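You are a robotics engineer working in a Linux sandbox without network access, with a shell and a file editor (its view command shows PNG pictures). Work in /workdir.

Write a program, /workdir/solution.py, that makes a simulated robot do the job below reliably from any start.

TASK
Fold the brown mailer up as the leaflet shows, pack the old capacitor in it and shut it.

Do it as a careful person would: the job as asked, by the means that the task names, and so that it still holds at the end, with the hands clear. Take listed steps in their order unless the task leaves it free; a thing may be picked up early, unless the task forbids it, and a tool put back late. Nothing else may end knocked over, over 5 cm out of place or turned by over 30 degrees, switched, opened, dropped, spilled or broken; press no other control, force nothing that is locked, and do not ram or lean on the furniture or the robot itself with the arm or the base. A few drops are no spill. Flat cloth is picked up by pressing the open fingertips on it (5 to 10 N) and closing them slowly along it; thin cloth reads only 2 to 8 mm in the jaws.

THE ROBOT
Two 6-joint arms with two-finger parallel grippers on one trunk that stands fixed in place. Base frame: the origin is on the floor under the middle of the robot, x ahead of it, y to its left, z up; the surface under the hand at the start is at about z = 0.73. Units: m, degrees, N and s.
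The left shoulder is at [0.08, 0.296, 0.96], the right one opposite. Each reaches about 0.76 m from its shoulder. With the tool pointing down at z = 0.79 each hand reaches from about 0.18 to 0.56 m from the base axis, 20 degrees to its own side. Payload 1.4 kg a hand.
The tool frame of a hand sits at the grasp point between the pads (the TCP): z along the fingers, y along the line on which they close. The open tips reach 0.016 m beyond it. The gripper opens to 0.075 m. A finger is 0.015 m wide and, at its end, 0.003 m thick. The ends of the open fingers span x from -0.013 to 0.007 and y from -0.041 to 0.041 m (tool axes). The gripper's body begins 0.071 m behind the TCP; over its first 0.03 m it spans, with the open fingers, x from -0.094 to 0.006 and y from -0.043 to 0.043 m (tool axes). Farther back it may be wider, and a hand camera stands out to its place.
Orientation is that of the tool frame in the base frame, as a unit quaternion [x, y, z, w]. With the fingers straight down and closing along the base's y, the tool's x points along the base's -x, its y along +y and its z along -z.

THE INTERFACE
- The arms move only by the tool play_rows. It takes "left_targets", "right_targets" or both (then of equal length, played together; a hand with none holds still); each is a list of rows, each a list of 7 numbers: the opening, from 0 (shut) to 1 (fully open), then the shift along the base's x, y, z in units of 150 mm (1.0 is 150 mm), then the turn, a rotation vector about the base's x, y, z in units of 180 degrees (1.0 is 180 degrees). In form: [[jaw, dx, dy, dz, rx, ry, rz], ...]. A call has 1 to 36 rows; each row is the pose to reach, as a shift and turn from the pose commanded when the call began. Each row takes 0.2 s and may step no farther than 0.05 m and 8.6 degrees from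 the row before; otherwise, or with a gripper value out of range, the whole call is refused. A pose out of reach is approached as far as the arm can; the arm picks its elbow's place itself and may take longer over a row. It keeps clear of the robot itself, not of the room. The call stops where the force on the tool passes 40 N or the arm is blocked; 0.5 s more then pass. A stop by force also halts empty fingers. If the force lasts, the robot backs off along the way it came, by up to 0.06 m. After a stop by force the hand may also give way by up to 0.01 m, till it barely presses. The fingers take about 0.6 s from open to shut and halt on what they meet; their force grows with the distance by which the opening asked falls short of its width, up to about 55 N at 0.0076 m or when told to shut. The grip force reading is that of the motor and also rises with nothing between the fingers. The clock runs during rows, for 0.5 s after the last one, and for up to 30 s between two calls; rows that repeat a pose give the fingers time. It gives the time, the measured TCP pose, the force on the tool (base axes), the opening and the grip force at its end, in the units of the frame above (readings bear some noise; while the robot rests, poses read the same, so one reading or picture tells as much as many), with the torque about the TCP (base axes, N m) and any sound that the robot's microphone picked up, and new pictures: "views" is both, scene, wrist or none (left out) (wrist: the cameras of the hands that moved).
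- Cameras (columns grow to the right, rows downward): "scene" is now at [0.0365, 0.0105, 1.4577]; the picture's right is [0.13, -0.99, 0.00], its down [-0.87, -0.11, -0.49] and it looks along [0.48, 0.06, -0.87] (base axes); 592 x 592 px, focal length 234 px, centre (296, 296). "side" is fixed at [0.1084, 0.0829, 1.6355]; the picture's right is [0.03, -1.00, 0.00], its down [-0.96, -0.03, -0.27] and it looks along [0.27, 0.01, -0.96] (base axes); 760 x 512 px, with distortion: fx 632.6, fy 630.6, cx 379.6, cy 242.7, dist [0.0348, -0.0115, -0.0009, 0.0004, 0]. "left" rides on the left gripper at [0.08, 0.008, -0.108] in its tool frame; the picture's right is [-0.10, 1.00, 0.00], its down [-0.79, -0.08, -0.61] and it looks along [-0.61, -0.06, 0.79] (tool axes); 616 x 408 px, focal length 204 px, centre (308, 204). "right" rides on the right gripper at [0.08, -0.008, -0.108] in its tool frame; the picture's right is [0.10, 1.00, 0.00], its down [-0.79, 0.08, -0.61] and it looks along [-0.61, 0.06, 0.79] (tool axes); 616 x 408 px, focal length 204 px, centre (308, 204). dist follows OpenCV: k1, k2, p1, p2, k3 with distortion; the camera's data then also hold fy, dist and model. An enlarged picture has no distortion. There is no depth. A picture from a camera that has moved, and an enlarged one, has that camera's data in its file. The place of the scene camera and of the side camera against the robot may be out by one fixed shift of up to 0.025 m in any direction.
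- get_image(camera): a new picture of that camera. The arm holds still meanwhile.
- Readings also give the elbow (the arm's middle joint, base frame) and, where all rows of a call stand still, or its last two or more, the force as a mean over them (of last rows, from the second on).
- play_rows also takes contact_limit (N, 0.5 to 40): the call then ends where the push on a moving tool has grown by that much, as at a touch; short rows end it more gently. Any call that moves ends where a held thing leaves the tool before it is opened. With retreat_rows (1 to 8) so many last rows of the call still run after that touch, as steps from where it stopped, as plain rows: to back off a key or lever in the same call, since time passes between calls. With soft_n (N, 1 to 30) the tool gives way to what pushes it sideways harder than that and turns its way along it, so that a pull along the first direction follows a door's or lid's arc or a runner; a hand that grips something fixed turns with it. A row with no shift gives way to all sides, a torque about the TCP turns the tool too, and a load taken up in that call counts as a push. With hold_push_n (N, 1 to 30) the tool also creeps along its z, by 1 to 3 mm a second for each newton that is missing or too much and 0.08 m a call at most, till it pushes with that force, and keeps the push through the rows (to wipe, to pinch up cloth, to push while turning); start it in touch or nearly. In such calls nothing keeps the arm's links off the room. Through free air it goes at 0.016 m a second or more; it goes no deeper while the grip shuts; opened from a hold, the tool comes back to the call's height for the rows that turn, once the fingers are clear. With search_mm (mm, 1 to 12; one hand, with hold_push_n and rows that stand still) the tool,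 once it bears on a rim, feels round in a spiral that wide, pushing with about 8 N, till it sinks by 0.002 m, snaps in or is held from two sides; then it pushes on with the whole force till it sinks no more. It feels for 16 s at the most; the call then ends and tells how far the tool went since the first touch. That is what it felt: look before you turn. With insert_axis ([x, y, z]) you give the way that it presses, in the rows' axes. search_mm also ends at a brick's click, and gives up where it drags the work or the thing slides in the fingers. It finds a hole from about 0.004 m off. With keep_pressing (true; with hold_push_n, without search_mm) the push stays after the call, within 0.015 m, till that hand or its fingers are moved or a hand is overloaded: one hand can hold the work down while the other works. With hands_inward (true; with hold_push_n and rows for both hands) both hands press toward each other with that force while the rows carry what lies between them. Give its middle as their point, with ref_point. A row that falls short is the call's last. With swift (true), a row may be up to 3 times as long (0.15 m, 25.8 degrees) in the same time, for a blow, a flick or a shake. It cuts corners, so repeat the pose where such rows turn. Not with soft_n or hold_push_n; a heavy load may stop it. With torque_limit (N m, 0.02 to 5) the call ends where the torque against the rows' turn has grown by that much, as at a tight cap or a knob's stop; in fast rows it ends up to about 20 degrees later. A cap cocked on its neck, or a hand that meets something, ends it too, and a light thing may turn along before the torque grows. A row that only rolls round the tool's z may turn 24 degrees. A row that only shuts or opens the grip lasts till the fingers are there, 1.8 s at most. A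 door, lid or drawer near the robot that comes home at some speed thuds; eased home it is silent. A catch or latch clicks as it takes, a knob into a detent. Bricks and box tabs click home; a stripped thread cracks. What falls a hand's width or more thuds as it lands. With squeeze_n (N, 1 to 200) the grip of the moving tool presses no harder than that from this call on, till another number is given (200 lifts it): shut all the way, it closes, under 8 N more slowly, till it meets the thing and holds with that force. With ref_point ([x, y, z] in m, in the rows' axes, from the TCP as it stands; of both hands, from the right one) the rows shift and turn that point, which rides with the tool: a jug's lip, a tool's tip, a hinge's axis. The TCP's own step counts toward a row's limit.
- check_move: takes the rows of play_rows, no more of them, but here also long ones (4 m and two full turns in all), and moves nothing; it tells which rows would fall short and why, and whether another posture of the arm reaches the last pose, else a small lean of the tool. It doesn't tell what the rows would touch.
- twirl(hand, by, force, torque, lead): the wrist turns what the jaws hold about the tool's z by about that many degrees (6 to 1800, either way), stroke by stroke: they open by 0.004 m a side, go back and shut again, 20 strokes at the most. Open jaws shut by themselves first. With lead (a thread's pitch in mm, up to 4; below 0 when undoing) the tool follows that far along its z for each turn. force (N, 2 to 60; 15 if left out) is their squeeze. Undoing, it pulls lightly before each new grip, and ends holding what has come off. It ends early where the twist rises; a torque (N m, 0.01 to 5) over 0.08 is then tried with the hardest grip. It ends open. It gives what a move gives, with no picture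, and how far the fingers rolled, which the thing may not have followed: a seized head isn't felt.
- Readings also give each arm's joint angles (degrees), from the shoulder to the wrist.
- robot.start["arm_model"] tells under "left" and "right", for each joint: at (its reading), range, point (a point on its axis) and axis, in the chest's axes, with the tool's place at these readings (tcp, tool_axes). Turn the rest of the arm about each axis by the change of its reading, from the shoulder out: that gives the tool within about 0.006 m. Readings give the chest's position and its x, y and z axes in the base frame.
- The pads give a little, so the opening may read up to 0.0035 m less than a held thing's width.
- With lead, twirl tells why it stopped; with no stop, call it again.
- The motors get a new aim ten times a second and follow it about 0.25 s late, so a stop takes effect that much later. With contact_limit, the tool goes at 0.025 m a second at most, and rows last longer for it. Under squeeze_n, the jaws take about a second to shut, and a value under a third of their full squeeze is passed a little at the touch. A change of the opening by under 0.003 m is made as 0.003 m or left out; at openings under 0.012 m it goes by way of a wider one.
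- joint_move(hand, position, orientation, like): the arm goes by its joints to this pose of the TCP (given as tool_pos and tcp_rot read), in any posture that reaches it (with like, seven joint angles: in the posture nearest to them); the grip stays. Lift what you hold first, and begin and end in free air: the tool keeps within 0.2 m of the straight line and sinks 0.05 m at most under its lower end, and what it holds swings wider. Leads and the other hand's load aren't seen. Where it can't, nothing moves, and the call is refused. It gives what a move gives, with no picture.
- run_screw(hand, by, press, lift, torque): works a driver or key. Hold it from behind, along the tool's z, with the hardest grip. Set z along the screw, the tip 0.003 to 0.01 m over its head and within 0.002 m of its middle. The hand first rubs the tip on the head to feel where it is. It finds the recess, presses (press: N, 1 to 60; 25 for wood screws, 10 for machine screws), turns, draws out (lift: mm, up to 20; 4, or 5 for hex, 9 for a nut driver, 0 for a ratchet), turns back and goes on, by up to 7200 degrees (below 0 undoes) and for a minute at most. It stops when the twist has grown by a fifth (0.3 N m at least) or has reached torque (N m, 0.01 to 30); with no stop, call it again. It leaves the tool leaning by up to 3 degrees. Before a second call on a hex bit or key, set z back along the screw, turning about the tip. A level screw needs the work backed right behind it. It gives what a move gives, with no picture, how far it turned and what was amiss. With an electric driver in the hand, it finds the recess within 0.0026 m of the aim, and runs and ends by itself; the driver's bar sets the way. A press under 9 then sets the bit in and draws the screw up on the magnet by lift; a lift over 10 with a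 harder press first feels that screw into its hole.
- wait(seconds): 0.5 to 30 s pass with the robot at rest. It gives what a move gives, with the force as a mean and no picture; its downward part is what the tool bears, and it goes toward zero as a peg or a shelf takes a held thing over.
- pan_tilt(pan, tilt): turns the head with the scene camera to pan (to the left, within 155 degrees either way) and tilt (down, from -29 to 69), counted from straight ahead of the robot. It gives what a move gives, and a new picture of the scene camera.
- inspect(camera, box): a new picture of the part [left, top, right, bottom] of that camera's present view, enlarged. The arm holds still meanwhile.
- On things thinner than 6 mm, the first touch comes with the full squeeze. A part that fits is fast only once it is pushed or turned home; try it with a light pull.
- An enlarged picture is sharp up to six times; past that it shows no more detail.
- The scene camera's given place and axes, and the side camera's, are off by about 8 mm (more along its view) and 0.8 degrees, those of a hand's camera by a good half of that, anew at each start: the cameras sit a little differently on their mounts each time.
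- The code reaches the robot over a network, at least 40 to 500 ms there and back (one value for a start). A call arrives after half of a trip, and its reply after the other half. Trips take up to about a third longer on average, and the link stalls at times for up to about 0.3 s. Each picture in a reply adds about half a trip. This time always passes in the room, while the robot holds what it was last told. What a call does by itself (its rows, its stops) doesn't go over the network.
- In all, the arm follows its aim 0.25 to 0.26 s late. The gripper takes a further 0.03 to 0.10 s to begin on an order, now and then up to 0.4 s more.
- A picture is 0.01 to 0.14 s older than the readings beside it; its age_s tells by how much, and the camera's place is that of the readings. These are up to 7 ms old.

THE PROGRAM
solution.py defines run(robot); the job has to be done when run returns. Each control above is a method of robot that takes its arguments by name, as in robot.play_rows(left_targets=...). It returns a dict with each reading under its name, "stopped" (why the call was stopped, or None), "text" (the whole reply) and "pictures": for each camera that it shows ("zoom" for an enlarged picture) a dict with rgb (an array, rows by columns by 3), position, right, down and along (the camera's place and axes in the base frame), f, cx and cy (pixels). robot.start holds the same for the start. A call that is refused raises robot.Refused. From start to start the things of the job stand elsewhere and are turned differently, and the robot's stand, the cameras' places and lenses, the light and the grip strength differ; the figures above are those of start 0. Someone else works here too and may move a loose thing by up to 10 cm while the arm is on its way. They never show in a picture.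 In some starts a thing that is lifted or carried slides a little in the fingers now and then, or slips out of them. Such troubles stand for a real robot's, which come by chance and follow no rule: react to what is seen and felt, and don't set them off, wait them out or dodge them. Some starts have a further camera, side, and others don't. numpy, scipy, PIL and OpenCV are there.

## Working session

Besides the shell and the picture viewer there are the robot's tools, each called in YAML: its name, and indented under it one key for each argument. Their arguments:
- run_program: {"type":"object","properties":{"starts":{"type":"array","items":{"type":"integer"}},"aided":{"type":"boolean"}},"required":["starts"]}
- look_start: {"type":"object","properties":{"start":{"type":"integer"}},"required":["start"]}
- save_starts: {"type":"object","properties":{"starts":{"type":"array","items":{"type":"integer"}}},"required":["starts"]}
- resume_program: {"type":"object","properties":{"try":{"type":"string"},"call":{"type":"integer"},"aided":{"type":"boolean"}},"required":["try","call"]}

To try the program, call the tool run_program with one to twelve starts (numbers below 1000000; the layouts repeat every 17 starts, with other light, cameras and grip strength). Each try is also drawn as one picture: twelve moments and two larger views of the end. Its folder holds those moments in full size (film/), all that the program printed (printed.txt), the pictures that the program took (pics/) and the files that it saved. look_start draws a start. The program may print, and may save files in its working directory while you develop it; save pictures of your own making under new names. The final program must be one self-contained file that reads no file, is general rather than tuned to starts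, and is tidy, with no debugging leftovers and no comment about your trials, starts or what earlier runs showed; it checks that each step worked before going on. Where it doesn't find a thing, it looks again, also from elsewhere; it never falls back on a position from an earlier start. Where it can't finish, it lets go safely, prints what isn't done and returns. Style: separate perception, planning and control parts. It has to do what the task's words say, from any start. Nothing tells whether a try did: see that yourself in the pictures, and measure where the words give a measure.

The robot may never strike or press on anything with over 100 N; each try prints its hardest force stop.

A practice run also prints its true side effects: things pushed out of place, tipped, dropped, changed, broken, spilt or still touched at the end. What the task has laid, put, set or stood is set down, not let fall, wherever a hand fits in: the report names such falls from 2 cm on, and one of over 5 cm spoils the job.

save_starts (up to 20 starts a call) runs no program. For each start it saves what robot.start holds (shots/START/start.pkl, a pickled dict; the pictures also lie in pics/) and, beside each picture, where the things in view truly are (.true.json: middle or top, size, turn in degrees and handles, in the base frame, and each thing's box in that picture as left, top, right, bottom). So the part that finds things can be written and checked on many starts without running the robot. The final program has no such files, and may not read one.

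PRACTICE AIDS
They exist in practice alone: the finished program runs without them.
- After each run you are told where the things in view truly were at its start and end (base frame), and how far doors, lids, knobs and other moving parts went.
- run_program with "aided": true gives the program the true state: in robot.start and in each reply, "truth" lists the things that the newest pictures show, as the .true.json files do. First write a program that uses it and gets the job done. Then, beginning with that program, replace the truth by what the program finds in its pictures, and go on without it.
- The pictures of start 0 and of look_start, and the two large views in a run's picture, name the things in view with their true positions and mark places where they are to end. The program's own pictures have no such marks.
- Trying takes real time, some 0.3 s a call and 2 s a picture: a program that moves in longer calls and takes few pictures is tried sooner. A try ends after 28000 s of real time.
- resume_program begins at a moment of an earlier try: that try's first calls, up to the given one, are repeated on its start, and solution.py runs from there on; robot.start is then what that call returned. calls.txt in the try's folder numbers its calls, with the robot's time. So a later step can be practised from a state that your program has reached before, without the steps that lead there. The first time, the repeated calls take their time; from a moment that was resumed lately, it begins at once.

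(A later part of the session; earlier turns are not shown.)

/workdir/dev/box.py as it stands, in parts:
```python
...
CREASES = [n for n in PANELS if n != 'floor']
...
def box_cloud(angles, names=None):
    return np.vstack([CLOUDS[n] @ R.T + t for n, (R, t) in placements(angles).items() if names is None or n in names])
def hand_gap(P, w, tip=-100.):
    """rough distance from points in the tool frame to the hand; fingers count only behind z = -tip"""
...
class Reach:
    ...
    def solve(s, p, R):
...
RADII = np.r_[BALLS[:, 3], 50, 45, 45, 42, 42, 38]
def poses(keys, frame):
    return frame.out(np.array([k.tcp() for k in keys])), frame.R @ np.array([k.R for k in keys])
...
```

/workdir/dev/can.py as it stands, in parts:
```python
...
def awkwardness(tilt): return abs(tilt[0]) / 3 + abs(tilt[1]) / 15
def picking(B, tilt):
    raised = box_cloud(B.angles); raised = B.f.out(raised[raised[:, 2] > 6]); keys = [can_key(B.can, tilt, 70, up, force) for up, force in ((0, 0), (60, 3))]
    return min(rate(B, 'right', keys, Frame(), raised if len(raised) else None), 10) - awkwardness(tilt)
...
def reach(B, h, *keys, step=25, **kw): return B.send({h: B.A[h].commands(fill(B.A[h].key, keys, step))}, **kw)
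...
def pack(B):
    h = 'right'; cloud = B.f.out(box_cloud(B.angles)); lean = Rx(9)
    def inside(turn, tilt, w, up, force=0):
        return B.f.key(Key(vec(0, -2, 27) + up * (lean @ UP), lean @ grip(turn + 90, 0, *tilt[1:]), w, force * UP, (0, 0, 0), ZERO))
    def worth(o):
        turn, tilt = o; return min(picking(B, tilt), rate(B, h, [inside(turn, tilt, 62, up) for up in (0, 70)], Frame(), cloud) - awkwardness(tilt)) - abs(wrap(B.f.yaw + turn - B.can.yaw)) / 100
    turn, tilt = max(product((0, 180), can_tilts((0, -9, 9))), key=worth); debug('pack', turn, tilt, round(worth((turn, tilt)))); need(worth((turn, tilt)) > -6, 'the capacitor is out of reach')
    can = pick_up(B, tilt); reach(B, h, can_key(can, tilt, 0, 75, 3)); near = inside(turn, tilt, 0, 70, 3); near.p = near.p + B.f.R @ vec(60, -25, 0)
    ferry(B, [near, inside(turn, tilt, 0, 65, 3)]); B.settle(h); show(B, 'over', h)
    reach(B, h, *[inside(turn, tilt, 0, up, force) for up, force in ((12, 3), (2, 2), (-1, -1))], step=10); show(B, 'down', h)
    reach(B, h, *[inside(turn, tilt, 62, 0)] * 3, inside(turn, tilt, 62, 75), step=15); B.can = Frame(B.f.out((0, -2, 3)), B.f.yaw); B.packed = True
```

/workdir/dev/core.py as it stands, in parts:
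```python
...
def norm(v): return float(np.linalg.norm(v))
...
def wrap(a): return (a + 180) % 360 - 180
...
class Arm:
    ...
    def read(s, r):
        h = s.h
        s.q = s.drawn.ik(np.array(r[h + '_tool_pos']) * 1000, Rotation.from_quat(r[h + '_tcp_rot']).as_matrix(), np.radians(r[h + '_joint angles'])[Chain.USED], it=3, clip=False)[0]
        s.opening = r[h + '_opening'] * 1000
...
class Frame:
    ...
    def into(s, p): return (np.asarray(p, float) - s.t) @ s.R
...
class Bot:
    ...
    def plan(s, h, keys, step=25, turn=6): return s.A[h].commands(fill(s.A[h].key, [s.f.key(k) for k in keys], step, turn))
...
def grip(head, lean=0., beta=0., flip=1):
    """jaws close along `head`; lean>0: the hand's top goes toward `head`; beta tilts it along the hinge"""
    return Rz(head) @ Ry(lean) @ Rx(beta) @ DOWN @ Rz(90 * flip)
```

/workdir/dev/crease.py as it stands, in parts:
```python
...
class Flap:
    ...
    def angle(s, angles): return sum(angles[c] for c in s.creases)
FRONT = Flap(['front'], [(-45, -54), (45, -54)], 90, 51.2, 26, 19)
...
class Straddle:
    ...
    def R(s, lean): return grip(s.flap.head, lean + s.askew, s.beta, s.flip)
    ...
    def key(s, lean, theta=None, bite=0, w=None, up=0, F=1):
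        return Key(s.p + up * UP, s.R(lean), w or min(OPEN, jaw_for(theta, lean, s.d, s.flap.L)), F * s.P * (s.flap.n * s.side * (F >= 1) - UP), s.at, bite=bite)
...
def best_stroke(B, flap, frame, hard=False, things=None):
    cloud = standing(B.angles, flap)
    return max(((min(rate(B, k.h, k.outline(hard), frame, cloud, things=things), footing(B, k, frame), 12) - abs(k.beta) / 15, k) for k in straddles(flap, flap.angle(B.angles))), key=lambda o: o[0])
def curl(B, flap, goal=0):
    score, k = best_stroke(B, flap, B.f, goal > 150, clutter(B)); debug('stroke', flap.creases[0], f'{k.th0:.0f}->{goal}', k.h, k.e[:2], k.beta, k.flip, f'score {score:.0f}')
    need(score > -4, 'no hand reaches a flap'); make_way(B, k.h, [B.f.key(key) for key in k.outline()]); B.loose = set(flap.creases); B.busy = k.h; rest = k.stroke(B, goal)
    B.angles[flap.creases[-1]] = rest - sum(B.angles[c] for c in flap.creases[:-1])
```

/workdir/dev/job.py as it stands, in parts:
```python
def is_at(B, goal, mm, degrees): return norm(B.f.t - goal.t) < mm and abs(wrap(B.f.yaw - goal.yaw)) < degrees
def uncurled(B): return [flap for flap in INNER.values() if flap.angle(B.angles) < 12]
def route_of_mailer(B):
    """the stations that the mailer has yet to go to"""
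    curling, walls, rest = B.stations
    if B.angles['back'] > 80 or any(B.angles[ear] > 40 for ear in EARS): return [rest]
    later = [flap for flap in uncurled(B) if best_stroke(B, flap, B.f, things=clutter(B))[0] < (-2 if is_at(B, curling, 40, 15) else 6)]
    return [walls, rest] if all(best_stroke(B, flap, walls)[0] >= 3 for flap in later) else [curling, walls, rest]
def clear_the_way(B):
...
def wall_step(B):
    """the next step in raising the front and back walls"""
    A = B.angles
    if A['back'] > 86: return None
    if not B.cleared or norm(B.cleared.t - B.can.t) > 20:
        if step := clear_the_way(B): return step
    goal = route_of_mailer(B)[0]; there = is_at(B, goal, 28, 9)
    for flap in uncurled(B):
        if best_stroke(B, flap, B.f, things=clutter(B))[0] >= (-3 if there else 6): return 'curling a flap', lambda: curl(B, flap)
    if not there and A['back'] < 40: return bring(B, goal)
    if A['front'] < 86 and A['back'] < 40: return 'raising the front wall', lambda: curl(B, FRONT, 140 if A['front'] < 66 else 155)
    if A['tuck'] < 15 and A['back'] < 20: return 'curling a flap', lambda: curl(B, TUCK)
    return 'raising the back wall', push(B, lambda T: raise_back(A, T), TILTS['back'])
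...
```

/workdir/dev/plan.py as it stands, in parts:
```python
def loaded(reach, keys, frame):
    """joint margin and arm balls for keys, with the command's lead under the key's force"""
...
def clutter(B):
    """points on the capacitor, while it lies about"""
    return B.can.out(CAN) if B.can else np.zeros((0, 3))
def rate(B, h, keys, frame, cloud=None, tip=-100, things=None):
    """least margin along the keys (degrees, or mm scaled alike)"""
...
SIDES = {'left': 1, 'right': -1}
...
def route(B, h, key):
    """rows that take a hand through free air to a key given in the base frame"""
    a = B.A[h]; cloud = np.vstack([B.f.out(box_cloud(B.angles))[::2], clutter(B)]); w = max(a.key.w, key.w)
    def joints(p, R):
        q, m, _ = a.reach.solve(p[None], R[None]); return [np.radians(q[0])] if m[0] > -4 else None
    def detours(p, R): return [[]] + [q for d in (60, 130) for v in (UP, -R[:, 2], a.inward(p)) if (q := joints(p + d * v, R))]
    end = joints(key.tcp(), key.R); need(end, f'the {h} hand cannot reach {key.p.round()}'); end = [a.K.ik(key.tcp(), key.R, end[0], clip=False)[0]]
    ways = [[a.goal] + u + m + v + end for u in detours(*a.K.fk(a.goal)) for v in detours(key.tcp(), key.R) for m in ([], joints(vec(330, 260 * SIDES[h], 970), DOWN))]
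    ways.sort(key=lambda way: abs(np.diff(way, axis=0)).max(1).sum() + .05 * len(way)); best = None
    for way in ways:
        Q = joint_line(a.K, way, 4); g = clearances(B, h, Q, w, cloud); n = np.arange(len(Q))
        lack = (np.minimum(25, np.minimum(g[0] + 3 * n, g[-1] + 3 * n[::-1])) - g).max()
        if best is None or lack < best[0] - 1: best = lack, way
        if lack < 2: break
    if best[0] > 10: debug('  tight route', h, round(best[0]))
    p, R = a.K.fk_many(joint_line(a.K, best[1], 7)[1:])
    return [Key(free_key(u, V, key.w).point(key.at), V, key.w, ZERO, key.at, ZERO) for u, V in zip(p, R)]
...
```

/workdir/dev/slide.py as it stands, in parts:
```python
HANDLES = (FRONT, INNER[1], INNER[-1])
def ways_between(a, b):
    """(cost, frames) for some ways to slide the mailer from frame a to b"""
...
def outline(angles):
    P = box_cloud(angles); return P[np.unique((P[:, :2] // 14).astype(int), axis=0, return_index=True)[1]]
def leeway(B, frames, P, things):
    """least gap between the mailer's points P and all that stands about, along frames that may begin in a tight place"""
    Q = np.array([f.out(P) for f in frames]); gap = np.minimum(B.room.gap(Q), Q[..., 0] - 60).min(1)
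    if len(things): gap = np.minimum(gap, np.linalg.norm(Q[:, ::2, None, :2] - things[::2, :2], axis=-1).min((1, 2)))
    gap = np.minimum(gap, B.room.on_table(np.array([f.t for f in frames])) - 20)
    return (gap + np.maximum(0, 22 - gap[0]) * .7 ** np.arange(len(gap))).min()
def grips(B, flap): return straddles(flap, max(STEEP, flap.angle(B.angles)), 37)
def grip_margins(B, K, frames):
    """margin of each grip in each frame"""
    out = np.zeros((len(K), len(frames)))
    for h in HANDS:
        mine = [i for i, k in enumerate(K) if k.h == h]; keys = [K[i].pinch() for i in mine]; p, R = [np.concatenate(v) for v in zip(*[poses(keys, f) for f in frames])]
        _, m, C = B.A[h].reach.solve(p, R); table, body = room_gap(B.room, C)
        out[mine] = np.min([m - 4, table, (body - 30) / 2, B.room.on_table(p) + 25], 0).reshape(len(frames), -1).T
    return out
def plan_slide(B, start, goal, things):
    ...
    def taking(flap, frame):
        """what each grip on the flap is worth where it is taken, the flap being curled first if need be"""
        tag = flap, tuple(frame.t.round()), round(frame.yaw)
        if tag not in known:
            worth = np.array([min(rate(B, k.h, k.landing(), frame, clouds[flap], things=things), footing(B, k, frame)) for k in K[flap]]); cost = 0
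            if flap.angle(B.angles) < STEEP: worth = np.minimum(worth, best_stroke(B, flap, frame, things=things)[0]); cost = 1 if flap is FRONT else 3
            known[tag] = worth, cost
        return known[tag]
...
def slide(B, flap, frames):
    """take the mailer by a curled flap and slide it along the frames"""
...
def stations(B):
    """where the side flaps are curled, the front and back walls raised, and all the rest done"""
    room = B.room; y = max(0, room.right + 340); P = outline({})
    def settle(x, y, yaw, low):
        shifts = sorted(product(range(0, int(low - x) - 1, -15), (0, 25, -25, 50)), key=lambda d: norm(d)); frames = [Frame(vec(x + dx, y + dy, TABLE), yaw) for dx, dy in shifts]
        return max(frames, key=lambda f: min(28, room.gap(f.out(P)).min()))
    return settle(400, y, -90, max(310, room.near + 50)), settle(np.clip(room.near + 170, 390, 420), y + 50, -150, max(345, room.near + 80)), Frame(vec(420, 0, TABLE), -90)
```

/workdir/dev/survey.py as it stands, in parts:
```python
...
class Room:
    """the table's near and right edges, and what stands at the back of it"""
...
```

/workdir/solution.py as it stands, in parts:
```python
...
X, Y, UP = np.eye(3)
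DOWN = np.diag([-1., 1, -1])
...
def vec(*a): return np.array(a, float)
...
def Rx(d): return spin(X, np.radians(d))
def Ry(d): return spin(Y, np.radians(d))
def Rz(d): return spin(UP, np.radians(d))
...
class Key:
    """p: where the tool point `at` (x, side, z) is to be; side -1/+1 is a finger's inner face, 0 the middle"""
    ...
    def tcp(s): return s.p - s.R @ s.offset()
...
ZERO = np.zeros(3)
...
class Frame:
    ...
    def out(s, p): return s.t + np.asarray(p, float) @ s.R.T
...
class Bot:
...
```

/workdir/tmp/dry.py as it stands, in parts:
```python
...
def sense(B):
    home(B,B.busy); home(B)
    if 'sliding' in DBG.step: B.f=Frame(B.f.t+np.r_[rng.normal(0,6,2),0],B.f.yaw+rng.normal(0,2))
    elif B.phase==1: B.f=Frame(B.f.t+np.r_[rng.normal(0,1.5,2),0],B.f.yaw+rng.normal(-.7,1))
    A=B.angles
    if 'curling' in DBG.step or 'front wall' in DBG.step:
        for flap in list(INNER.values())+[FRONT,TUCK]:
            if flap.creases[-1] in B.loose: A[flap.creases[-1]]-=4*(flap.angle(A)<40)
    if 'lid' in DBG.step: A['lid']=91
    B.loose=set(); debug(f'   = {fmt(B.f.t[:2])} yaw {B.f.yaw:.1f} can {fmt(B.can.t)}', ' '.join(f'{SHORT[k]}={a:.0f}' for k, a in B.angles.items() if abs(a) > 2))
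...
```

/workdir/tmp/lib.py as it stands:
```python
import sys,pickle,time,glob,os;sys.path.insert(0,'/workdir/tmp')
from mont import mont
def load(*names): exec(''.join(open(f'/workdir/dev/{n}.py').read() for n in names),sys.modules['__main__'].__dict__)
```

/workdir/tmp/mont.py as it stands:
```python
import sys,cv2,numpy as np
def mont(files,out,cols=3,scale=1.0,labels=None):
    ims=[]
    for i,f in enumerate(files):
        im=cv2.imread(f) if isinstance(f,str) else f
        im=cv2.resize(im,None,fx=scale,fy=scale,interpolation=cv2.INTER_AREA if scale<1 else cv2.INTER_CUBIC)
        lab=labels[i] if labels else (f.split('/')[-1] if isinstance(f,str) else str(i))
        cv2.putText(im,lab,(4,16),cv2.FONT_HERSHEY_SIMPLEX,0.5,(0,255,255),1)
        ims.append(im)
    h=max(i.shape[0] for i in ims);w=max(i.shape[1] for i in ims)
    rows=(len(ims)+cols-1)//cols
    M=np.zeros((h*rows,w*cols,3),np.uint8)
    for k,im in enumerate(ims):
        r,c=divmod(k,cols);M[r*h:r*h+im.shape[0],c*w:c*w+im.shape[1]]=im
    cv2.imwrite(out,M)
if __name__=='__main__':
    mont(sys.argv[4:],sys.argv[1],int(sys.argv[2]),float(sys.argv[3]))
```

View /workdir/tmp/a.png

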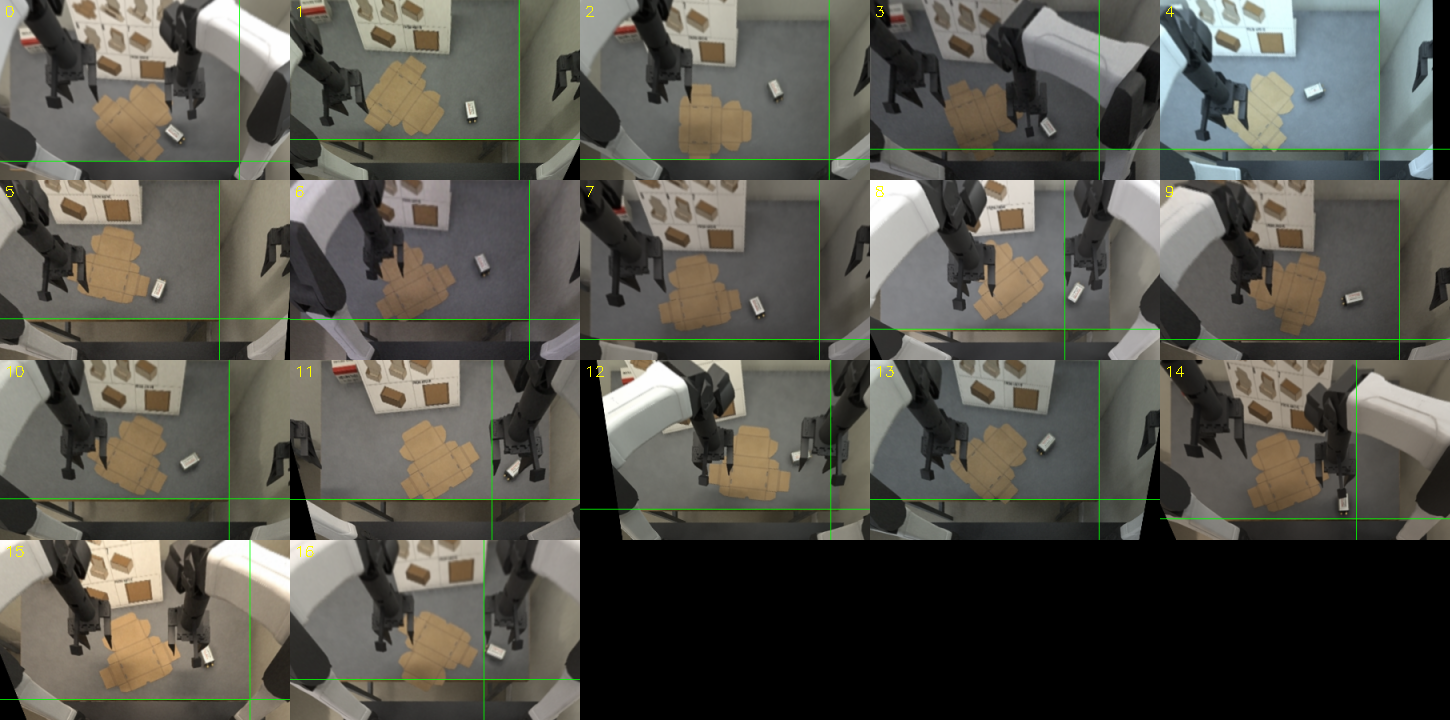

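```bash
cd /workdir/tmp && python3 -c "
import pickle;R=pickle.load(open('rooms.pkl','rb'))
for k in (8,11,14,16): R[k]=(R[k][0],-398,R[k][2])
pickle.dump(R,open('rooms.pkl','wb'))" && export OMP_NUM_THREADS=1 OPENBLAS_NUM_THREADS=1 && time python3 dry.py 12 && cut -c1-200 dry12.txt | head -120
```

```text
12 Not done: raising the front wall
t 274 real 4 dict_values([1, 4, 1, 9]) fw=42 bw=0 l=91 tf=0 rfe=0 rbe=0 row=0 rwt=0 riw=58 rlw=0 lfe=0 lbe=0 low=0 lwt=0 liw=21 llw=0
room 252 -454 [([400.0, 0.0], -90), ([420.0, 50.0], -150), ([420.0, 0.0], -90)]
   = 408,-46 yaw -96.2 can 504,-292,730 
parking 15
## moving the capacitor aside call 21 @73
park (0, 0, 1) [ 481. -360.] 300
   = 408,-46 yaw -96.2 can 481,-360,730 
## curling a flap call 32 @92
stroke ('top', 1) 0->0 right [148.   0.] -20 1 score 11
   = 408,-46 yaw -96.2 can 481,-360,730 riw=21
## curling a flap call 41 @119
stroke ('top', -1) 0->0 left [-148.    0.] 30 -1 score 9
   = 408,-46 yaw -96.2 can 481,-360,730 riw=21 liw=21
bring [420.  50.] -150 3
## curling a flap call 50 @142
stroke ('top', 1) 21->0 right [148.   0.] -20 1 score 11
   = 408,-46 yaw -96.2 can 481,-360,730 riw=36 liw=21
bring [420.  50.] -150 3
## curling a flap call 59 @169
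stroke ('top', 1) 36->0 right [148.   0.] -20 1 score 11
   = 408,-46 yaw -96.2 can 481,-360,730 riw=58 liw=21
bring [420.  50.] -150 6
## sliding the mailer call 68 @196
slide ('top', 1) right [148.   0.] 10 1 score 9 to [420.  50.] -150
   = 419,49 yaw -149.6 can 481,-360,730 l=91 riw=58 liw=21
## raising the front wall call 76 @223
stroke front 0->140 right [ 45. -54.] 20 -1 score 1
   = 419,49 yaw -149.6 can 481,-360,730 fw=22 l=91 riw=58 liw=21
## raising the front wall call 85 @249
stroke front 22->140 right [ 45. -54.] 20 -1 score -3
   = 419,49 yaw -149.6 can 481,-360,730 fw=42 l=91 riw=58 liw=21
## raising the front wall call 94 @274
stroke front 42->140 left [ 45. -54.] 20 1 score -8
FAILED no hand reaches a flap
   = 419,49 yaw -149.6 can 481,-360,730 fw=42 l=91 riw=58 liw=21
## raising the front wall call 94 @274
stroke front 42->140 left [ 45. -54.] 20 1 score -8
FAILED no hand reaches a flap
   = 419,49 yaw -149.6 can 481,-360,730 fw=42 l=91 riw=58 liw=21
## raising the front wall call 94 @274
stroke front 42->140 left [ 45. -54.] 20 1 score -8
FAILED no hand reaches a flap
   = 419,49 yaw -149.6 can 481,-360,730 fw=42 l=91 riw=58 liw=21
## raising the front wall call 94 @274
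stroke front 42->140 left [ 45. -54.] 20 1 score -8
FAILED no hand reaches a flap
   = 419,49 yaw -149.6 can 481,-360,730 fw=42 l=91 riw=58 liw=21
## raising the front wall call 94 @274
stroke front 42->140 left [ 45. -54.] 20 1 score -8
FAILED no hand reaches a flap
   = 419,49 yaw -149.6 can 481,-360,730 fw=42 l=91 riw=58 liw=21
## raising the front wall call 94 @274
stroke front 42->140 left [ 45. -54.] 20 1 score -8
FAILED no hand reaches a flap
   = 419,49 yaw -149.6 can 481,-360,730 fw=42 l=91 riw=58 liw=21
end
real	0m4.250s
user	0m4.145s
sys	0m0.104s
```

```bash
cd /workdir/tmp && sed -i "s/if 'lid' in DBG.step/if 'the lid' in DBG.step/" dry.py && export OMP_NUM_THREADS=1 OPENBLAS_NUM_THREADS=1 && time python3 dry.py 12 && cut -c1-200 dry12.txt | grep -v "^   =" | tail -n +16
```

```text
12 Not done: packing the capacitor
t 729 real 8 dict_values([1, 5, 2, 4, 1, 4, 2, 2, 5]) fw=90 bw=92 l=4 tf=26 rfe=88 rbe=88 row=90 rwt=90 riw=90 rlw=0 lfe=88 lbe=88 low=90 lwt=90 liw=90 llw=0
## sliding the mailer call 68 @196
slide ('top', 1) right [148.   0.] 10 1 score 9 to [420.  50.] -150
## raising the front wall call 76 @223
stroke front 0->140 right [ 45. -54.] 20 -1 score 1
## raising the front wall call 85 @248
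stroke front 22->140 right [ 45. -54.] 20 -1 score 1
## raising the front wall call 94 @273
stroke front 42->140 right [ 45. -54.] 20 -1 score 10
## raising the front wall call 101 @296
stroke front 77->155 right [ 45. -54.] 20 -1 score 2
## curling a flap call 111 @322
stroke tuck 0->0 right [ 25.  209.8] -30 1 score 1
## raising the back wall call 120 @345
  fitted 7->7 
bring [420.   0.] -90 7
## sliding the mailer call 140 @398
slide front right [-45. -54.] 30 -1 score 4 to [420.   0.] -90
  tight route right 10
## folding the ears call 147 @421
  fitted 7->7 
## folding the ears call 159 @451
  fitted 7->7 
## folding the ears call 171 @490
  fitted 7->7 
## folding the ears call 183 @527
  fitted 7->7 
## raising the sides call 195 @563
## rolling the sides call 208 @596
## raising the sides call 230 @644
## rolling the sides call 243 @677
## packing the capacitor call 265 @729
pack 0 (0, -10, -1) -7
FAILED the capacitor is out of reach
## packing the capacitor call 265 @729
pack 0 (0, -10, -1) -7
FAILED the capacitor is out of reach
## packing the capacitor call 265 @729
pack 0 (0, -10, -1) -7
FAILED the capacitor is out of reach
## packing the capacitor call 265 @729
pack 0 (0, -10, -1) -7
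FAILED the capacitor is out of reach
end
real	0m8.166s
user	0m8.057s
sys	0m0.108s
```

```bash
cd /workdir/tmp && cat ../dev/acts.py | sed -n 14,32p; cat > t1.py <<'E'
from lib import *
load(*'core box see survey plan crease slide push can ops calib job dbg'.split())
st=pickle.load(open('/workdir/shots/12/start.pkl','rb'))
class R: start=st
B=Bot(R); B.f=Frame(vec(420,0,730),-90); B.room=Room(250,-450,AREA.x>680)
A=dict.fromkeys(CREASES,90.); A.update({'lid':4,'tuck':28,('wing',1):0,('wing',-1):0}); B.angles=A
for back,lid in ((90,0),(92,4),(88,0),(90,-10)):
  A['back']=back;A['lid']=lid;cloud=B.f.out(box_cloud(A));out=[]
  for ln in (9,13):
   lean=Rx(ln)
   for turn,beta,flip in ((0,0,1),(0,0,-1),(0,-20,1),(0,20,1),(0,-20,-1),(0,20,-1)):
    keys=[B.f.key(Key(vec(0,-2,27)+up*(lean@UP),lean@grip(turn+90,0,beta,flip),62,ZERO,(0,0,0),ZERO)) for up in (0,70)]
    q,m,C=loaded(B.A['right'].reach,keys,Frame());p,Rr=poses(keys,Frame());g=hand_gap((cloud-p[:,None])@Rr,62);arm=np.linalg.norm(C[:,-6:,None]-cloud[::4],axis=-1).min(2)-RADII[-6:]
    print(back,lid,ln,beta,flip,m,g.min(1),B.f.into(cloud[g.argmin(1)]).round().tolist(),arm.min(1))
  break
E
python3 t1.py
```

```text
def pack(B):
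    t = B.T['old capacitor']; c = np.array(t['centre']) * 1000; f = B.f; h = 'right'; out = []; cloud = f.out(box_cloud(B.angles))
    def inside(turn, beta, flip, w, up, F=0):
        R = Rx(9) @ grip(turn + 90, 0, beta, flip); return Key(vec(0, -2, 29) + up * (Rx(9) @ UP), R, w, F * UP, (0, 0, 0), ZERO)
    for beta in range(-40, 41, 10):
        for flip in (1, -1):
            for turn in (0, 180):
                keys = [cap_key(c, t['yaw'], beta, flip, 64, u) for u in (0, 75)] + [f.key(inside(turn, beta, flip, 62, u)) for u in (0, 70)]
                out.append((min(rate(B, h, keys, Frame(), cloud), 12) - abs(beta) / 15 - abs(wrap(f.yaw + turn - t['yaw'])) / 100, beta, flip, turn))
    sc, beta, flip, turn = max(out); print('pack score', round(sc), beta, flip)
    def K(w, u, F=0):
        k = cap_key(c, t['yaw'], beta, flip, w, u); k.F = F * UP; return f.inverse().key(k)
    I = lambda *a: inside(turn, beta, flip, *a)
    travel(B, h, K(OPEN, 70)); B.go(h, K(OPEN, 0), step=15); B.go(h, K(0, 0), squeeze_n=30)
    B.go(h, K(0, 75, 3)); print('held', B.A[h].opening, B.A[h].force().round(1))
    near = I(0, 70, 3); near.p = near.p + vec(60, -25, 0); B.go(h, near, I(0, 65, 3)); B.settle(h); B.show('over', h)
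    B.go(h, I(0, 12, 3), I(0, 2, 2), I(0, -1, -1), step=10); B.show('down', h)
    B.go(h, I(62, 0), I(62, 0), I(62, 0), I(62, 75), step=15); home(B, h); sense(B); B.show('packed')
    t = B.T['old capacitor']; print('cap', fmt(B.f.into(np.array(t['centre']) * 1000)), wrap(t['yaw'] - B.f.yaw))
90 0 9 0 1 [ -9.3 -10.2] [0.2 9.4] [[11.0, -54.0, 53.0], [76.0, 39.0, 185.0]] [-12.4  39.9]
90 0 9 0 -1 [17.7 16.6] [0.2 9.4] [[-44.0, -54.0, 53.0], [-76.0, 39.0, 185.0]] [-5.3 44.1]
90 0 9 -20 1 [-18.6 -19.7] [-1.3  5. ] [[-17.0, -54.0, 53.0], [56.0, 33.0, 197.0]] [-7.5 36. ]
90 0 9 20 1 [-3.4 -4.2] [-10.4   9.9] [[86.0, -52.0, 52.0], [12.0, 40.0, 184.0]] [-11.   25.8]
90 0 9 -20 -1 [-3.3 -3.1] [-10.4   9.9] [[-86.0, -52.0, 52.0], [-12.0, 40.0, 184.0]] [18.2 46. ]
90 0 9 20 -1 [37.  35.7] [-1.3  5. ] [[17.0, -54.0, 53.0], [-35.0, 33.0, 197.0]] [-5.3 54.9]
90 0 13 0 1 [ -9.9 -11.3] [-3.7 16.4] [[11.0, -54.0, 53.0], [60.0, 33.0, 196.0]] [-0.4 48.7]
90 0 13 0 -1 [21.5 21.4] [-3.7 16.4] [[-37.0, -54.0, 53.0], [-60.0, 33.0, 196.0]] [ 6.3 53.3]
90 0 13 -20 1 [-20.1 -21.7] [-4.3 15.3] [[-11.0, -54.0, 53.0], [-11.0, -54.0, 53.0]] [ 4.5 45.6]
90 0 13 20 1 [-3.4 -4.6] [-11.1  16.5] [[64.0, -54.0, 53.0], [14.0, 33.0, 197.0]] [-1.1 34.8]
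90 0 13 -20 -1 [-0.3  0.8] [-11.1  16.5] [[-70.0, -54.0, 53.0], [-14.0, 33.0, 197.0]] [27.3 55.1]
90 0 13 20 -1 [41.3 41.2] [-4.3 15.3] [[11.0, -54.0, 53.0], [11.0, -54.0, 53.0]] [ 6.6 63.2]
```

```bash
cd /workdir/tmp && python3 - <<'E'
s=open('/workdir/dev/can.py').read()
s=s.replace("lean = Rx(9)","lean = Rx(11)").replace("vec(0, -2, 27)","vec(0, 1, 28)").replace("inside(turn, tilt, 62,","inside(turn, tilt, 59,").replace("(0, -2, 3)","(0, 0, 3)")
s=s.replace("""return min(picking(B, tilt), rate(B, h, [inside(turn, tilt, 59, up) for up in (0, 70)], Frame(), cloud) - awkwardness(tilt)) - abs(wrap(B.f.yaw + turn - B.can.yaw)) / 100""",
"""keys = [inside(turn, tilt, 59, up) for up in (0, 70)]; placing = min(rate(B, h, keys, Frame()), rate(B, h, keys, Frame(), cloud) + 6)
        return min(picking(B, tilt), placing - awkwardness(tilt)) - abs(wrap(B.f.yaw + turn - B.can.yaw)) / 100""")
open('/workdir/dev/can.py','w').write(s)
E
export OMP_NUM_THREADS=1 OPENBLAS_NUM_THREADS=1; (python3 dry.py 0 1 2 3 4 5 6 7 8 > l1 &  python3 dry.py 9 10 11 12 13 14 15 16 > l2; wait); cat l1 l2 | sed 's/fw=.*//' | cut -c1-300
```

```text
0 t 876 real 9 dict_values([1, 5, 2, 4, 1, 4, 2, 2, 1, 2, 1, 1]) 
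1 Not done: the right hand cannot reach [ 260. -320. 1030.]
t 55 real 1 dict_values([]) 
2 t 909 real 11 dict_values([1, 5, 5, 2, 1, 4, 2, 2, 1, 2, 1, 1]) 
3 t 873 real 10 dict_values([1, 5, 4, 2, 1, 4, 2, 2, 1, 2, 1, 1]) 
4 Not done: the right hand cannot reach [ 260. -320. 1030.]
t 51 real 1 dict_values([]) 
5 Not done: the right hand cannot reach [ 260. -320. 1030.]
t 58 real 1 dict_values([]) 
6 Not done: the right hand cannot reach [ 260. -320. 1030.]
t 55 real 1 dict_values([]) 
7 Not done: the right hand cannot reach [ 271. -301. 1021.]
t 55 real 1 dict_values([]) 
8 t 948 real 10 dict_values([1, 5, 5, 4, 1, 4, 2, 2, 1, 2, 1, 1]) 
9 Not done: the right hand cannot reach [ 260. -320. 1030.]
t 58 real 1 dict_values([]) 
10 Not done: the right hand cannot reach [ 260. -317. 1026.]
t 57 real 1 dict_values([]) 
11 Not done: the right hand cannot reach [ 260. -320. 1030.]
t 61 real 1 dict_values([]) 
12 t 891 real 9 dict_values([1, 5, 2, 4, 1, 4, 2, 2, 1, 2, 1, 1]) 
13 t 863 real 9 dict_values([1, 5, 3, 2, 1, 4, 2, 2, 1, 2, 1, 1]) 
14 t 939 real 11 dict_values([1, 5, 6, 2, 1, 4, 2, 2, 1, 2, 1, 1]) 
15 Not done: the right hand cannot reach [ 260. -320. 1030.]
t 58 real 1 dict_values([]) 
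16 Not done: the right hand cannot reach [ 260. -320. 1030.]
t 61 real 1 dict_values([]) 
```

```bash
cd /workdir/tmp && cat > t1.py <<'E'
from lib import *
load(*'core box see survey plan crease slide push can ops calib job dbg'.split())
st=pickle.load(open('/workdir/shots/12/start.pkl','rb'))
class R: start=st
B=Bot(R);print(B.A['right'].reach.lim.T)
for h,p,Rr in (('left',(250,450,1000),DOWN),('right',(260,-320,1030),DOWN@Rz(25)),('right',(250,-300,1000),DOWN),('right',(275,-320,1020),Ry(-14)@DOWN@Rz(25)),('left',(260,450,1000),Ry(-10)@Rx(8)@DOWN)):
    q,m,C=B.A[h].reach.solve(vec(*p)[None],Rr[None]);print(h,q,m,(C[0,:,1]-RADII).min(),(C[0,:,1]+RADII).max())
E
python3 t1.py
```

```text
[[-148.  -88.    2.  -88.    2. -118.]
 [ 173.  118.  175.   88.  178.  118.]]
left [[-32.7   1.4  98.7  80.   90.  -32.7]] [8.] 264.19134974470563 512.2919236004882
right [[-9.1 -5.4 98.3 87.1 90.  15.9]] [0.9] -400.7176179114654 -249.23328480311199
right [[ -0.   -8.2 107.6  80.6  90.   -0. ]] [1.8] -350.0 -249.9994274694106
right [[-10.2 -15.  107.8  73.4  87.5  15.1]] [13.1] -400.7176179114654 -241.38801975630258
left [[-30.6  -8.3 107.3  68.3  91.9 -30.1]] [19.7] 240.78480793138039 487.7099595859062
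```

```bash
cd /workdir/tmp && sed -i "s/^ASIDE = .*/ASIDE = {'left': free_key(vec(260, 470, 1000), Ry(-10) @ Rx(8) @ DOWN, 14.), 'right': free_key(vec(275, -330, 1020), Ry(-14) @ DOWN @ Rz(15), 14.)}/" ../dev/plan.py
export OMP_NUM_THREADS=1 OPENBLAS_NUM_THREADS=1; (python3 dry.py 0 1 2 3 4 5 6 7 8 > l1 &  python3 dry.py 9 10 11 12 13 14 15 16 > l2; wait); cat l1 l2 | sed 's/fw=.*//' | cut -c1-300; grep -h "tight\|FAILED\|LIMIT" dry*.txt | cut -c1-70 | sed 's/[0-9-]\+/N/g' | sort | uniq -c | sort -rn | head -20
```

```text
0 t 876 real 9 dict_values([1, 5, 2, 4, 1, 4, 2, 2, 1, 2, 1, 1]) 
1 Not done: curling a flap
t 106 real 20 dict_values([1, 15]) 
2 t 909 real 12 dict_values([1, 5, 5, 2, 1, 4, 2, 2, 1, 2, 1, 1]) 
3 t 873 real 10 dict_values([1, 5, 4, 2, 1, 4, 2, 2, 1, 2, 1, 1]) 
4 t 940 real 10 dict_values([1, 5, 3, 4, 1, 4, 2, 2, 1, 2, 1, 1]) 
5 t 921 real 9 dict_values([1, 5, 3, 4, 1, 4, 2, 2, 1, 2, 1, 1]) 
6 t 921 real 10 dict_values([1, 5, 4, 4, 1, 4, 2, 2, 1, 2, 1, 1]) 
7 t 896 real 10 dict_values([1, 5, 3, 4, 1, 4, 2, 2, 1, 2, 1, 1]) 
8 t 944 real 10 dict_values([1, 5, 5, 4, 1, 4, 2, 2, 1, 2, 1, 1]) 
9 t 911 real 11 dict_values([1, 5, 4, 4, 1, 4, 2, 2, 1, 2, 1, 1]) 
10 t 903 real 9 dict_values([1, 5, 2, 4, 1, 4, 2, 2, 1, 2, 1, 1]) 
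11 Not done: sliding the mailer
t 412 real 10 dict_values([1, 5, 11, 4, 1]) 
12 t 891 real 9 dict_values([1, 5, 2, 4, 1, 4, 2, 2, 1, 2, 1, 1]) 
13 t 862 real 9 dict_values([1, 5, 3, 2, 1, 4, 2, 2, 1, 2, 1, 1]) 
14 t 939 real 11 dict_values([1, 5, 6, 2, 1, 4, 2, 2, 1, 2, 1, 1]) 
15 t 956 real 12 dict_values([1, 6, 7, 2, 1, 4, 2, 2, 1, 2, 1, 1]) 
16 t 943 real 18 dict_values([1, 7, 4, 4, 1, 4, 2, 2, 1, 2, 1, 1]) 
     13 FAILED no hand reaches a flap
      9 FAILED the right hand cannot reach [ N. N. N.]
      5   tight {'press': 'N,N,N,N,N'}
      5   tight route right N
```

```bash
cd /workdir/tmp && cut -c1-150 dry1.txt | head -14; echo; grep -v "^##" dry11.txt | cut -c1-130 | sed -n 20,60p; echo; grep -v "^##" dry15.txt | cut -c1-130 | sed -n 1,60p; grep -h "press'" dry*.txt
```

```text
room 300 -346 [([400.0, 0.0], -90), ([420.0, 50.0], -150), ([420.0, 0.0], -90)]
   = 527,273 yaw 144.4 can 436,-100,730 
parking 3
## moving the capacitor aside call 353 @63
park (0, 0, -1) [ 439. -312.] 180
   = 527,273 yaw 144.4 can 439,-312,730 
## curling a flap call 364 @79
stroke ('top', 1) 0->0 left [148.   0.] 40 -1 score 9
   = 527,273 yaw 144.4 can 439,-312,730 riw=21
bring [400.   0.] -90 -13
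## curling a flap call 373 @106
stroke front 0->0 left [ 45. -54.] 10 -1 score -5
FAILED no hand reaches a flap
   = 527,273 yaw 144.4 can 439,-312,730 riw=21

slide ('top', 1) right [148.   0.] 0 1 score 10 to [420.  50.] -150
   = 426,49 yaw -151.6 can 424,-334,730 riw=58 liw=21
stroke front 0->140 right [ 45. -54.] 20 -1 score -1
   = 426,49 yaw -151.6 can 424,-334,730 fw=22 riw=58 liw=21
stroke front 22->140 right [ 45. -54.] 20 -1 score -0
   = 426,49 yaw -151.6 can 424,-334,730 fw=42 riw=58 liw=21
stroke front 42->140 right [ 45. -54.] 20 -1 score 6
   = 426,49 yaw -151.6 can 424,-334,730 fw=77 riw=58 liw=21
stroke front 77->155 right [ 45. -54.] 20 -1 score 2
   = 426,49 yaw -151.6 can 424,-334,730 fw=90 riw=58 liw=21
stroke tuck 0->0 right [ 25.  209.8] -30 1 score 1
   = 426,49 yaw -151.6 can 424,-334,730 fw=90 tf=26 riw=58 liw=21
  fitted 7->7 
   = 426,49 yaw -151.6 can 424,-334,730 fw=90 bw=92 l=4 tf=26 riw=58 liw=21
bring [420.   0.] -90 7
slide front right [-45. -54.] 30 -1 score 3 to [420.   0.] -90
FAILED the right hand cannot reach [ 282. -237. 1049.]
   = 428,50 yaw -149.4 can 424,-334,730 fw=90 bw=92 l=4 tf=26 riw=58 liw=21
bring [420.   0.] -90 7
slide front right [-45. -54.] 30 -1 score 3 to [420.   0.] -90
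FAILED the right hand cannot reach [ 282. -237. 1049.]
   = 421,46 yaw -151.1 can 424,-334,730 fw=90 bw=92 l=4 tf=26 riw=58 liw=21
bring [420.   0.] -90 7
slide front right [-45. -54.] 30 -1 score 3 to [420.   0.] -90
FAILED the right hand cannot reach [ 282. -237. 1049.]
   = 410,47 yaw -150.1 can 424,-334,730 fw=90 bw=92 l=4 tf=26 riw=58 liw=21
bring [420.   0.] -90 7
slide front right [-45. -54.] 30 -1 score 3 to [420.   0.] -90
FAILED the right hand cannot reach [ 282. -237. 1049.]
   = 406,55 yaw -148.4 can 424,-334,730 fw=90 bw=92 l=4 tf=26 riw=58 liw=21
bring [420.   0.] -90 7
slide front right [-45. -54.] 30 -1 score 3 to [420.   0.] -90
FAILED the right hand cannot reach [ 282. -237. 1049.]
   = 410,58 yaw -146.5 can 424,-334,730 fw=90 bw=92 l=4 tf=26 riw=58 liw=21
bring [420.   0.] -90 7
slide front right [-45. -54.] 30 -1 score 3 to [420.   0.] -90
FAILED the right hand cannot reach [ 282. -237. 1049.]
   = 402,61 yaw -145.3 can 424,-334,730 fw=90 bw=92 l=4 tf=26 riw=58 liw=21
bring [420.   0.] -90 7
slide front right [-45. -54.] 30 -1 score 3 to [420.   0.] -90
FAILED the right hand cannot reach [ 282. -237. 1049.]

room 200 -450 [([340.0, 0.0], -90), ([390.0, 50.0], -150), ([420.0, 0.0], -90)]
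   = 375,99 yaw -66.4 can 411,-226,730 
parking 14
park (0, 0, -1) [ 399. -326.] 180
   = 375,99 yaw -66.4 can 399,-326,730 
stroke ('top', 1) 0->0 right [148.   0.] -30 1 score 7
   = 375,99 yaw -66.4 can 399,-326,730 riw=21
bring [340.   0.] -90 2
stroke ('top', 1) 21->0 right [148.   0.] -30 1 score 7
   = 375,99 yaw -66.4 can 399,-326,730 riw=36
bring [340.   0.] -90 2
stroke front 0->0 left [-45. -54.] -30 1 score 4
   = 375,99 yaw -66.4 can 399,-326,730 fw=22 riw=36
bring [340.   0.] -90 2
stroke front 22->0 left [-45. -54.] -30 1 score 4
   = 375,99 yaw -66.4 can 399,-326,730 fw=42 riw=36
bring [340.   0.] -90 7
slide front left [-45. -54.] 0 1 score 10 to [340.   0.] -90
   = 342,-8 yaw -87.0 can 399,-326,730 fw=42 riw=36
bring [390.  50.] -150 6
slide front right [-45. -54.] 30 -1 score 8 to [390.  50.] -150
   = 395,53 yaw -151.3 can 399,-326,730 fw=42 riw=36
bring [340.   0.] -90 6
slide front right [-45. -54.] 30 -1 score 8 to [340.   0.] -90
   = 330,-10 yaw -90.4 can 399,-326,730 fw=42 riw=36
bring [390.  50.] -150 7
slide front right [-45. -54.] 30 -1 score 8 to [390.  50.] -150
   = 391,46 yaw -146.3 can 399,-326,730 fw=42 riw=36
bring [340.   0.] -90 7
slide front left [ 45. -54.] -10 1 score 9 to [340.   0.] -90
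   = 342,6 yaw -88.2 can 399,-326,730 fw=42 riw=36
stroke ('top', -1) 0->0 left [-148.    0.] 10 -1 score 6
   = 342,6 yaw -88.2 can 399,-326,730 fw=42 riw=36 liw=21
bring [390.  50.] -150 6
slide front right [-45. -54.] 30 -1 score 8 to [390.  50.] -150
   = 384,56 yaw -149.1 can 399,-326,730 fw=42 riw=36 liw=21
stroke front 42->140 right [ 45. -54.] 10 -1 score 4
   = 384,56 yaw -149.1 can 399,-326,730 fw=77 riw=36 liw=21
stroke front 77->155 right [ 45. -54.] 20 -1 score 3
   = 384,56 yaw -149.1 can 399,-326,730 fw=90 riw=36 liw=21
stroke tuck 0->0 right [ 25.  209.8] -30 1 score 2
   = 384,56 yaw -149.1 can 399,-326,730 fw=90 tf=26 riw=36 liw=21
  fitted 7->7 
   = 384,56 yaw -149.1 can 399,-326,730 fw=90 bw=92 l=4 tf=26 riw=36 liw=21
bring [420.   0.] -90 7
slide front right [-45. -54.] 30 -1 score 3 to [420.   0.] -90
   = 412,4 yaw -87.9 can 399,-326,730 fw=90 bw=92 l=4 tf=26 riw=36 liw=21
  fitted 8->8 
   = 414,6 yaw -90.0 can 399,-326,730 fw=90 bw=92 l=4 tf=26 riw=36 lbe=88 liw=21
  fitted 7->7 
   = 413,5 yaw -90.6 can 399,-326,730 fw=90 bw=92 l=4 tf=26 riw=36 lfe=88 lbe=88 liw=21
  fitted 8->8 
   = 414,7 yaw -90.6 can 399,-326,730 fw=90 bw=92 l=4 tf=26 rbe=88 riw=36 lfe=88 lbe=88 liw=21
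  fitted 7->7 
   = 412,8 yaw -89.6 can 399,-326,730 fw=90 bw=92 l=4 tf=26 rfe=88 rbe=88 riw=36 lfe=88 lbe=88 liw=21
   = 413,6 yaw -91.0 can 399,-326,730 fw=90 bw=92 l=4 tf=26 rfe=88 rbe=88 row=48 riw=36 lfe=88 lbe=88 liw=21
   = 413,3 yaw -91.8 can 399,-326,730 fw=90 bw=92 l=4 tf=26 rfe=88 rbe=88 row=90 rwt=90 riw=90 lfe=88 lbe=88 liw=21
   = 411,5 yaw -91.8 can 399,-326,730 fw=90 bw=92 l=4 tf=26 rfe=88 rbe=88 row=90 rwt=90 riw=90 lfe=88 lbe=88 low=48 liw=21
   = 411,3 yaw -92.2 can 399,-326,730 fw=90 bw=92 l=4 tf=26 rfe=88 rbe=88 row=90 rwt=90 riw=90 lfe=88 lbe=88 low=90 lwt=90 liw=90
pack 0 (0, -10, -1) 2
  tight {'press': '3,92,129,21,46'}
  tight {'press': '-1,92,128,13,46'}
  tight {'press': '3,92,136,16,46'}
  tight {'press': '2,92,133,18,46'}
  tight {'press': '3,92,136,18,46'}
```

```bash
cd /workdir/tmp && python3 - <<'E'
s=open('/workdir/dev/plan.py').read()
s=s.replace("""    def joints(p, R):
        q, m, _ = a.reach.solve(p[None], R[None]); return [np.radians(q[0])] if m[0] > -4 else None""","""    def joints(p, R, least=3):
        q, m, _ = a.reach.solve(p[None], R[None]); return [np.radians(q[0])] if m[0] > least else None""")
s=s.replace("end = joints(key.tcp(), key.R);","end = joints(key.tcp(), key.R, -6);").replace("joints(vec(330, 260 * SIDES[h], 970), DOWN))","joints(vec(330, 260 * SIDES[h], 970), Ry(-10) @ DOWN) or [])")
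open('/workdir/dev/plan.py','w').write(s)
s=open('/workdir/dev/job.py').read()
s=s.replace("""def route_of_mailer(B):""","""def curlable(B):
    \"\"\"the flat side flaps that may be curled where the mailer lies\"\"\"
    least = -3 if is_at(B, B.stations[0], 40, 15) else 1 if is_at(B, B.stations[1], 28, 9) else 6
    return [flap for flap in uncurled(B) if best_stroke(B, flap, B.f, things=clutter(B))[0] >= least]
def route_of_mailer(B):""")
s=s.replace("""    later = [flap for flap in uncurled(B) if best_stroke(B, flap, B.f, things=clutter(B))[0] < (-2 if is_at(B, curling, 40, 15) else 6)]
    return [walls, rest] if all(best_stroke(B, flap, walls)[0] >= 3 for flap in later)""","""    later = set(uncurled(B)) - set(curlable(B))
    return [walls, rest] if all(best_stroke(B, flap, walls)[0] >= 5 for flap in later)""")
s=s.replace("""    goal = route_of_mailer(B)[0]; there = is_at(B, goal, 28, 9)
    for flap in uncurled(B):
        if best_stroke(B, flap, B.f, things=clutter(B))[0] >= (-3 if there else 6): return 'curling a flap', lambda: curl(B, flap)
    if not there and""","""    for flap in curlable(B): return 'curling a flap', lambda: curl(B, flap)
    goal = route_of_mailer(B)[0]
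    if not is_at(B, goal, 28, 9) and""")
open('/workdir/dev/job.py','w').write(s)
s=open('/workdir/dev/slide.py').read()
s=s.replace("cost = 1 if flap is FRONT else 3","cost = 1 if flap is FRONT or flap.angle(B.angles) > 28 else 3")
open('/workdir/dev/slide.py','w').write(s)
E
cat > t1.py <<'E'
from lib import *
load(*'core box see survey plan crease slide push can ops calib job dbg'.split())
st=pickle.load(open('/workdir/shots/12/start.pkl','rb'))
class R: start=st
B=Bot(R); B.f=Frame(vec(527,273,730),144.4); B.room=Room(300,-346,(AREA.x>730)&(AREA.y>-100)); B.angles['inner',1]=21
goal=Frame(vec(400,0,730),-90);P=outline(B.angles)
ways=sorted([(cost+2*max(0,22-leeway(B,fr,P,())),cost,fr) for cost,fr in ways_between(B.f,goal)],key=lambda o:o[0])
for flap in HANDLES: print(flap.creases, best_stroke(B,flap,B.f)[0])
for c,c0,fr in ways[:4]:
    print(round(c,1),round(c0,1),len(fr))
    for flap in HANDLES:
        K=grips(B,flap);M=grip_margins(B,K,fr);print('  ',[round(M[:,:j].min(1).max()) for j in range(1,len(fr)+1,2)],[round(M[:,j:].min(1).max()) for j in range(0,len(fr),2)])
E
python3 t1.py
```

```text
['front'] -2.6490913294275935
[('top', 1), ('inner', 1)] 9.333333333333334
[('top', -1), ('inner', -1)] -24.60366294760234
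2.6 2.6 21
   [37, 37, 37, 37, 37, 37, 32, 27, 26, 7, -16] [-16, -16, -14, -12, -12, -12, 4, 19, 27, 43, 49]
   [52, 52, 49, 45, 40, 24, 3, -7, -12, -16, -20] [-20, -18, -14, -9, 0, 5, 5, 5, 27, 33, 45]
   [-10, -12, -15, -19, -24, -26, -26, -26, -26, -26, -26] [-26, -26, -25, -25, -25, -22, -7, 14, 28, 38, 45]
2.8 2.8 21
   [37, 37, 37, 33, 27, 27, 27, 24, 9, -3, -16] [-16, -12, -12, -10, 2, 12, 15, 27, 38, 47, 49]
   [52, 45, 33, 17, -5, -7, -9, -12, -13, -16, -20] [-20, -9, 0, 0, 0, 4, 17, 21, 27, 33, 45]
   [-10, -20, -22, -22, -22, -22, -22, -22, -22, -22, -22] [-22, -22, -20, -7, 11, 25, 30, 35, 38, 38, 45]
3.3 3.3 21
   [37, 37, 37, 37, 37, 27, 27, 27, 25, 5, -16] [-16, -12, -12, -10, -10, -10, 2, 14, 29, 38, 49]
   [52, 50, 42, 39, 24, 0, -15, -15, -16, -16, -20] [-20, -18, -16, -16, -16, -16, -16, -12, 13, 27, 45]
   [-10, -10, -10, -12, -14, -18, -19, -19, -19, -19, -19] [-19, -17, -13, -12, -11, -7, 7, 25, 30, 38, 45]
3.6 3.6 21
   [37, 37, 36, 27, 27, 27, 24, 19, 6, -5, -16] [-16, -12, -10, -6, -4, 6, 21, 28, 35, 46, 49]
   [52, 42, 28, -7, -26, -31, -31, -31, -32, -32, -32] [-32, -32, -32, -32, -31, -31, -22, 0, 21, 32, 45]
   [-10, -16, -16, -16, -16, -16, -16, -16, -16, -16, -16] [-16, -16, -11, 5, 25, 30, 38, 38, 38, 42, 45]
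```

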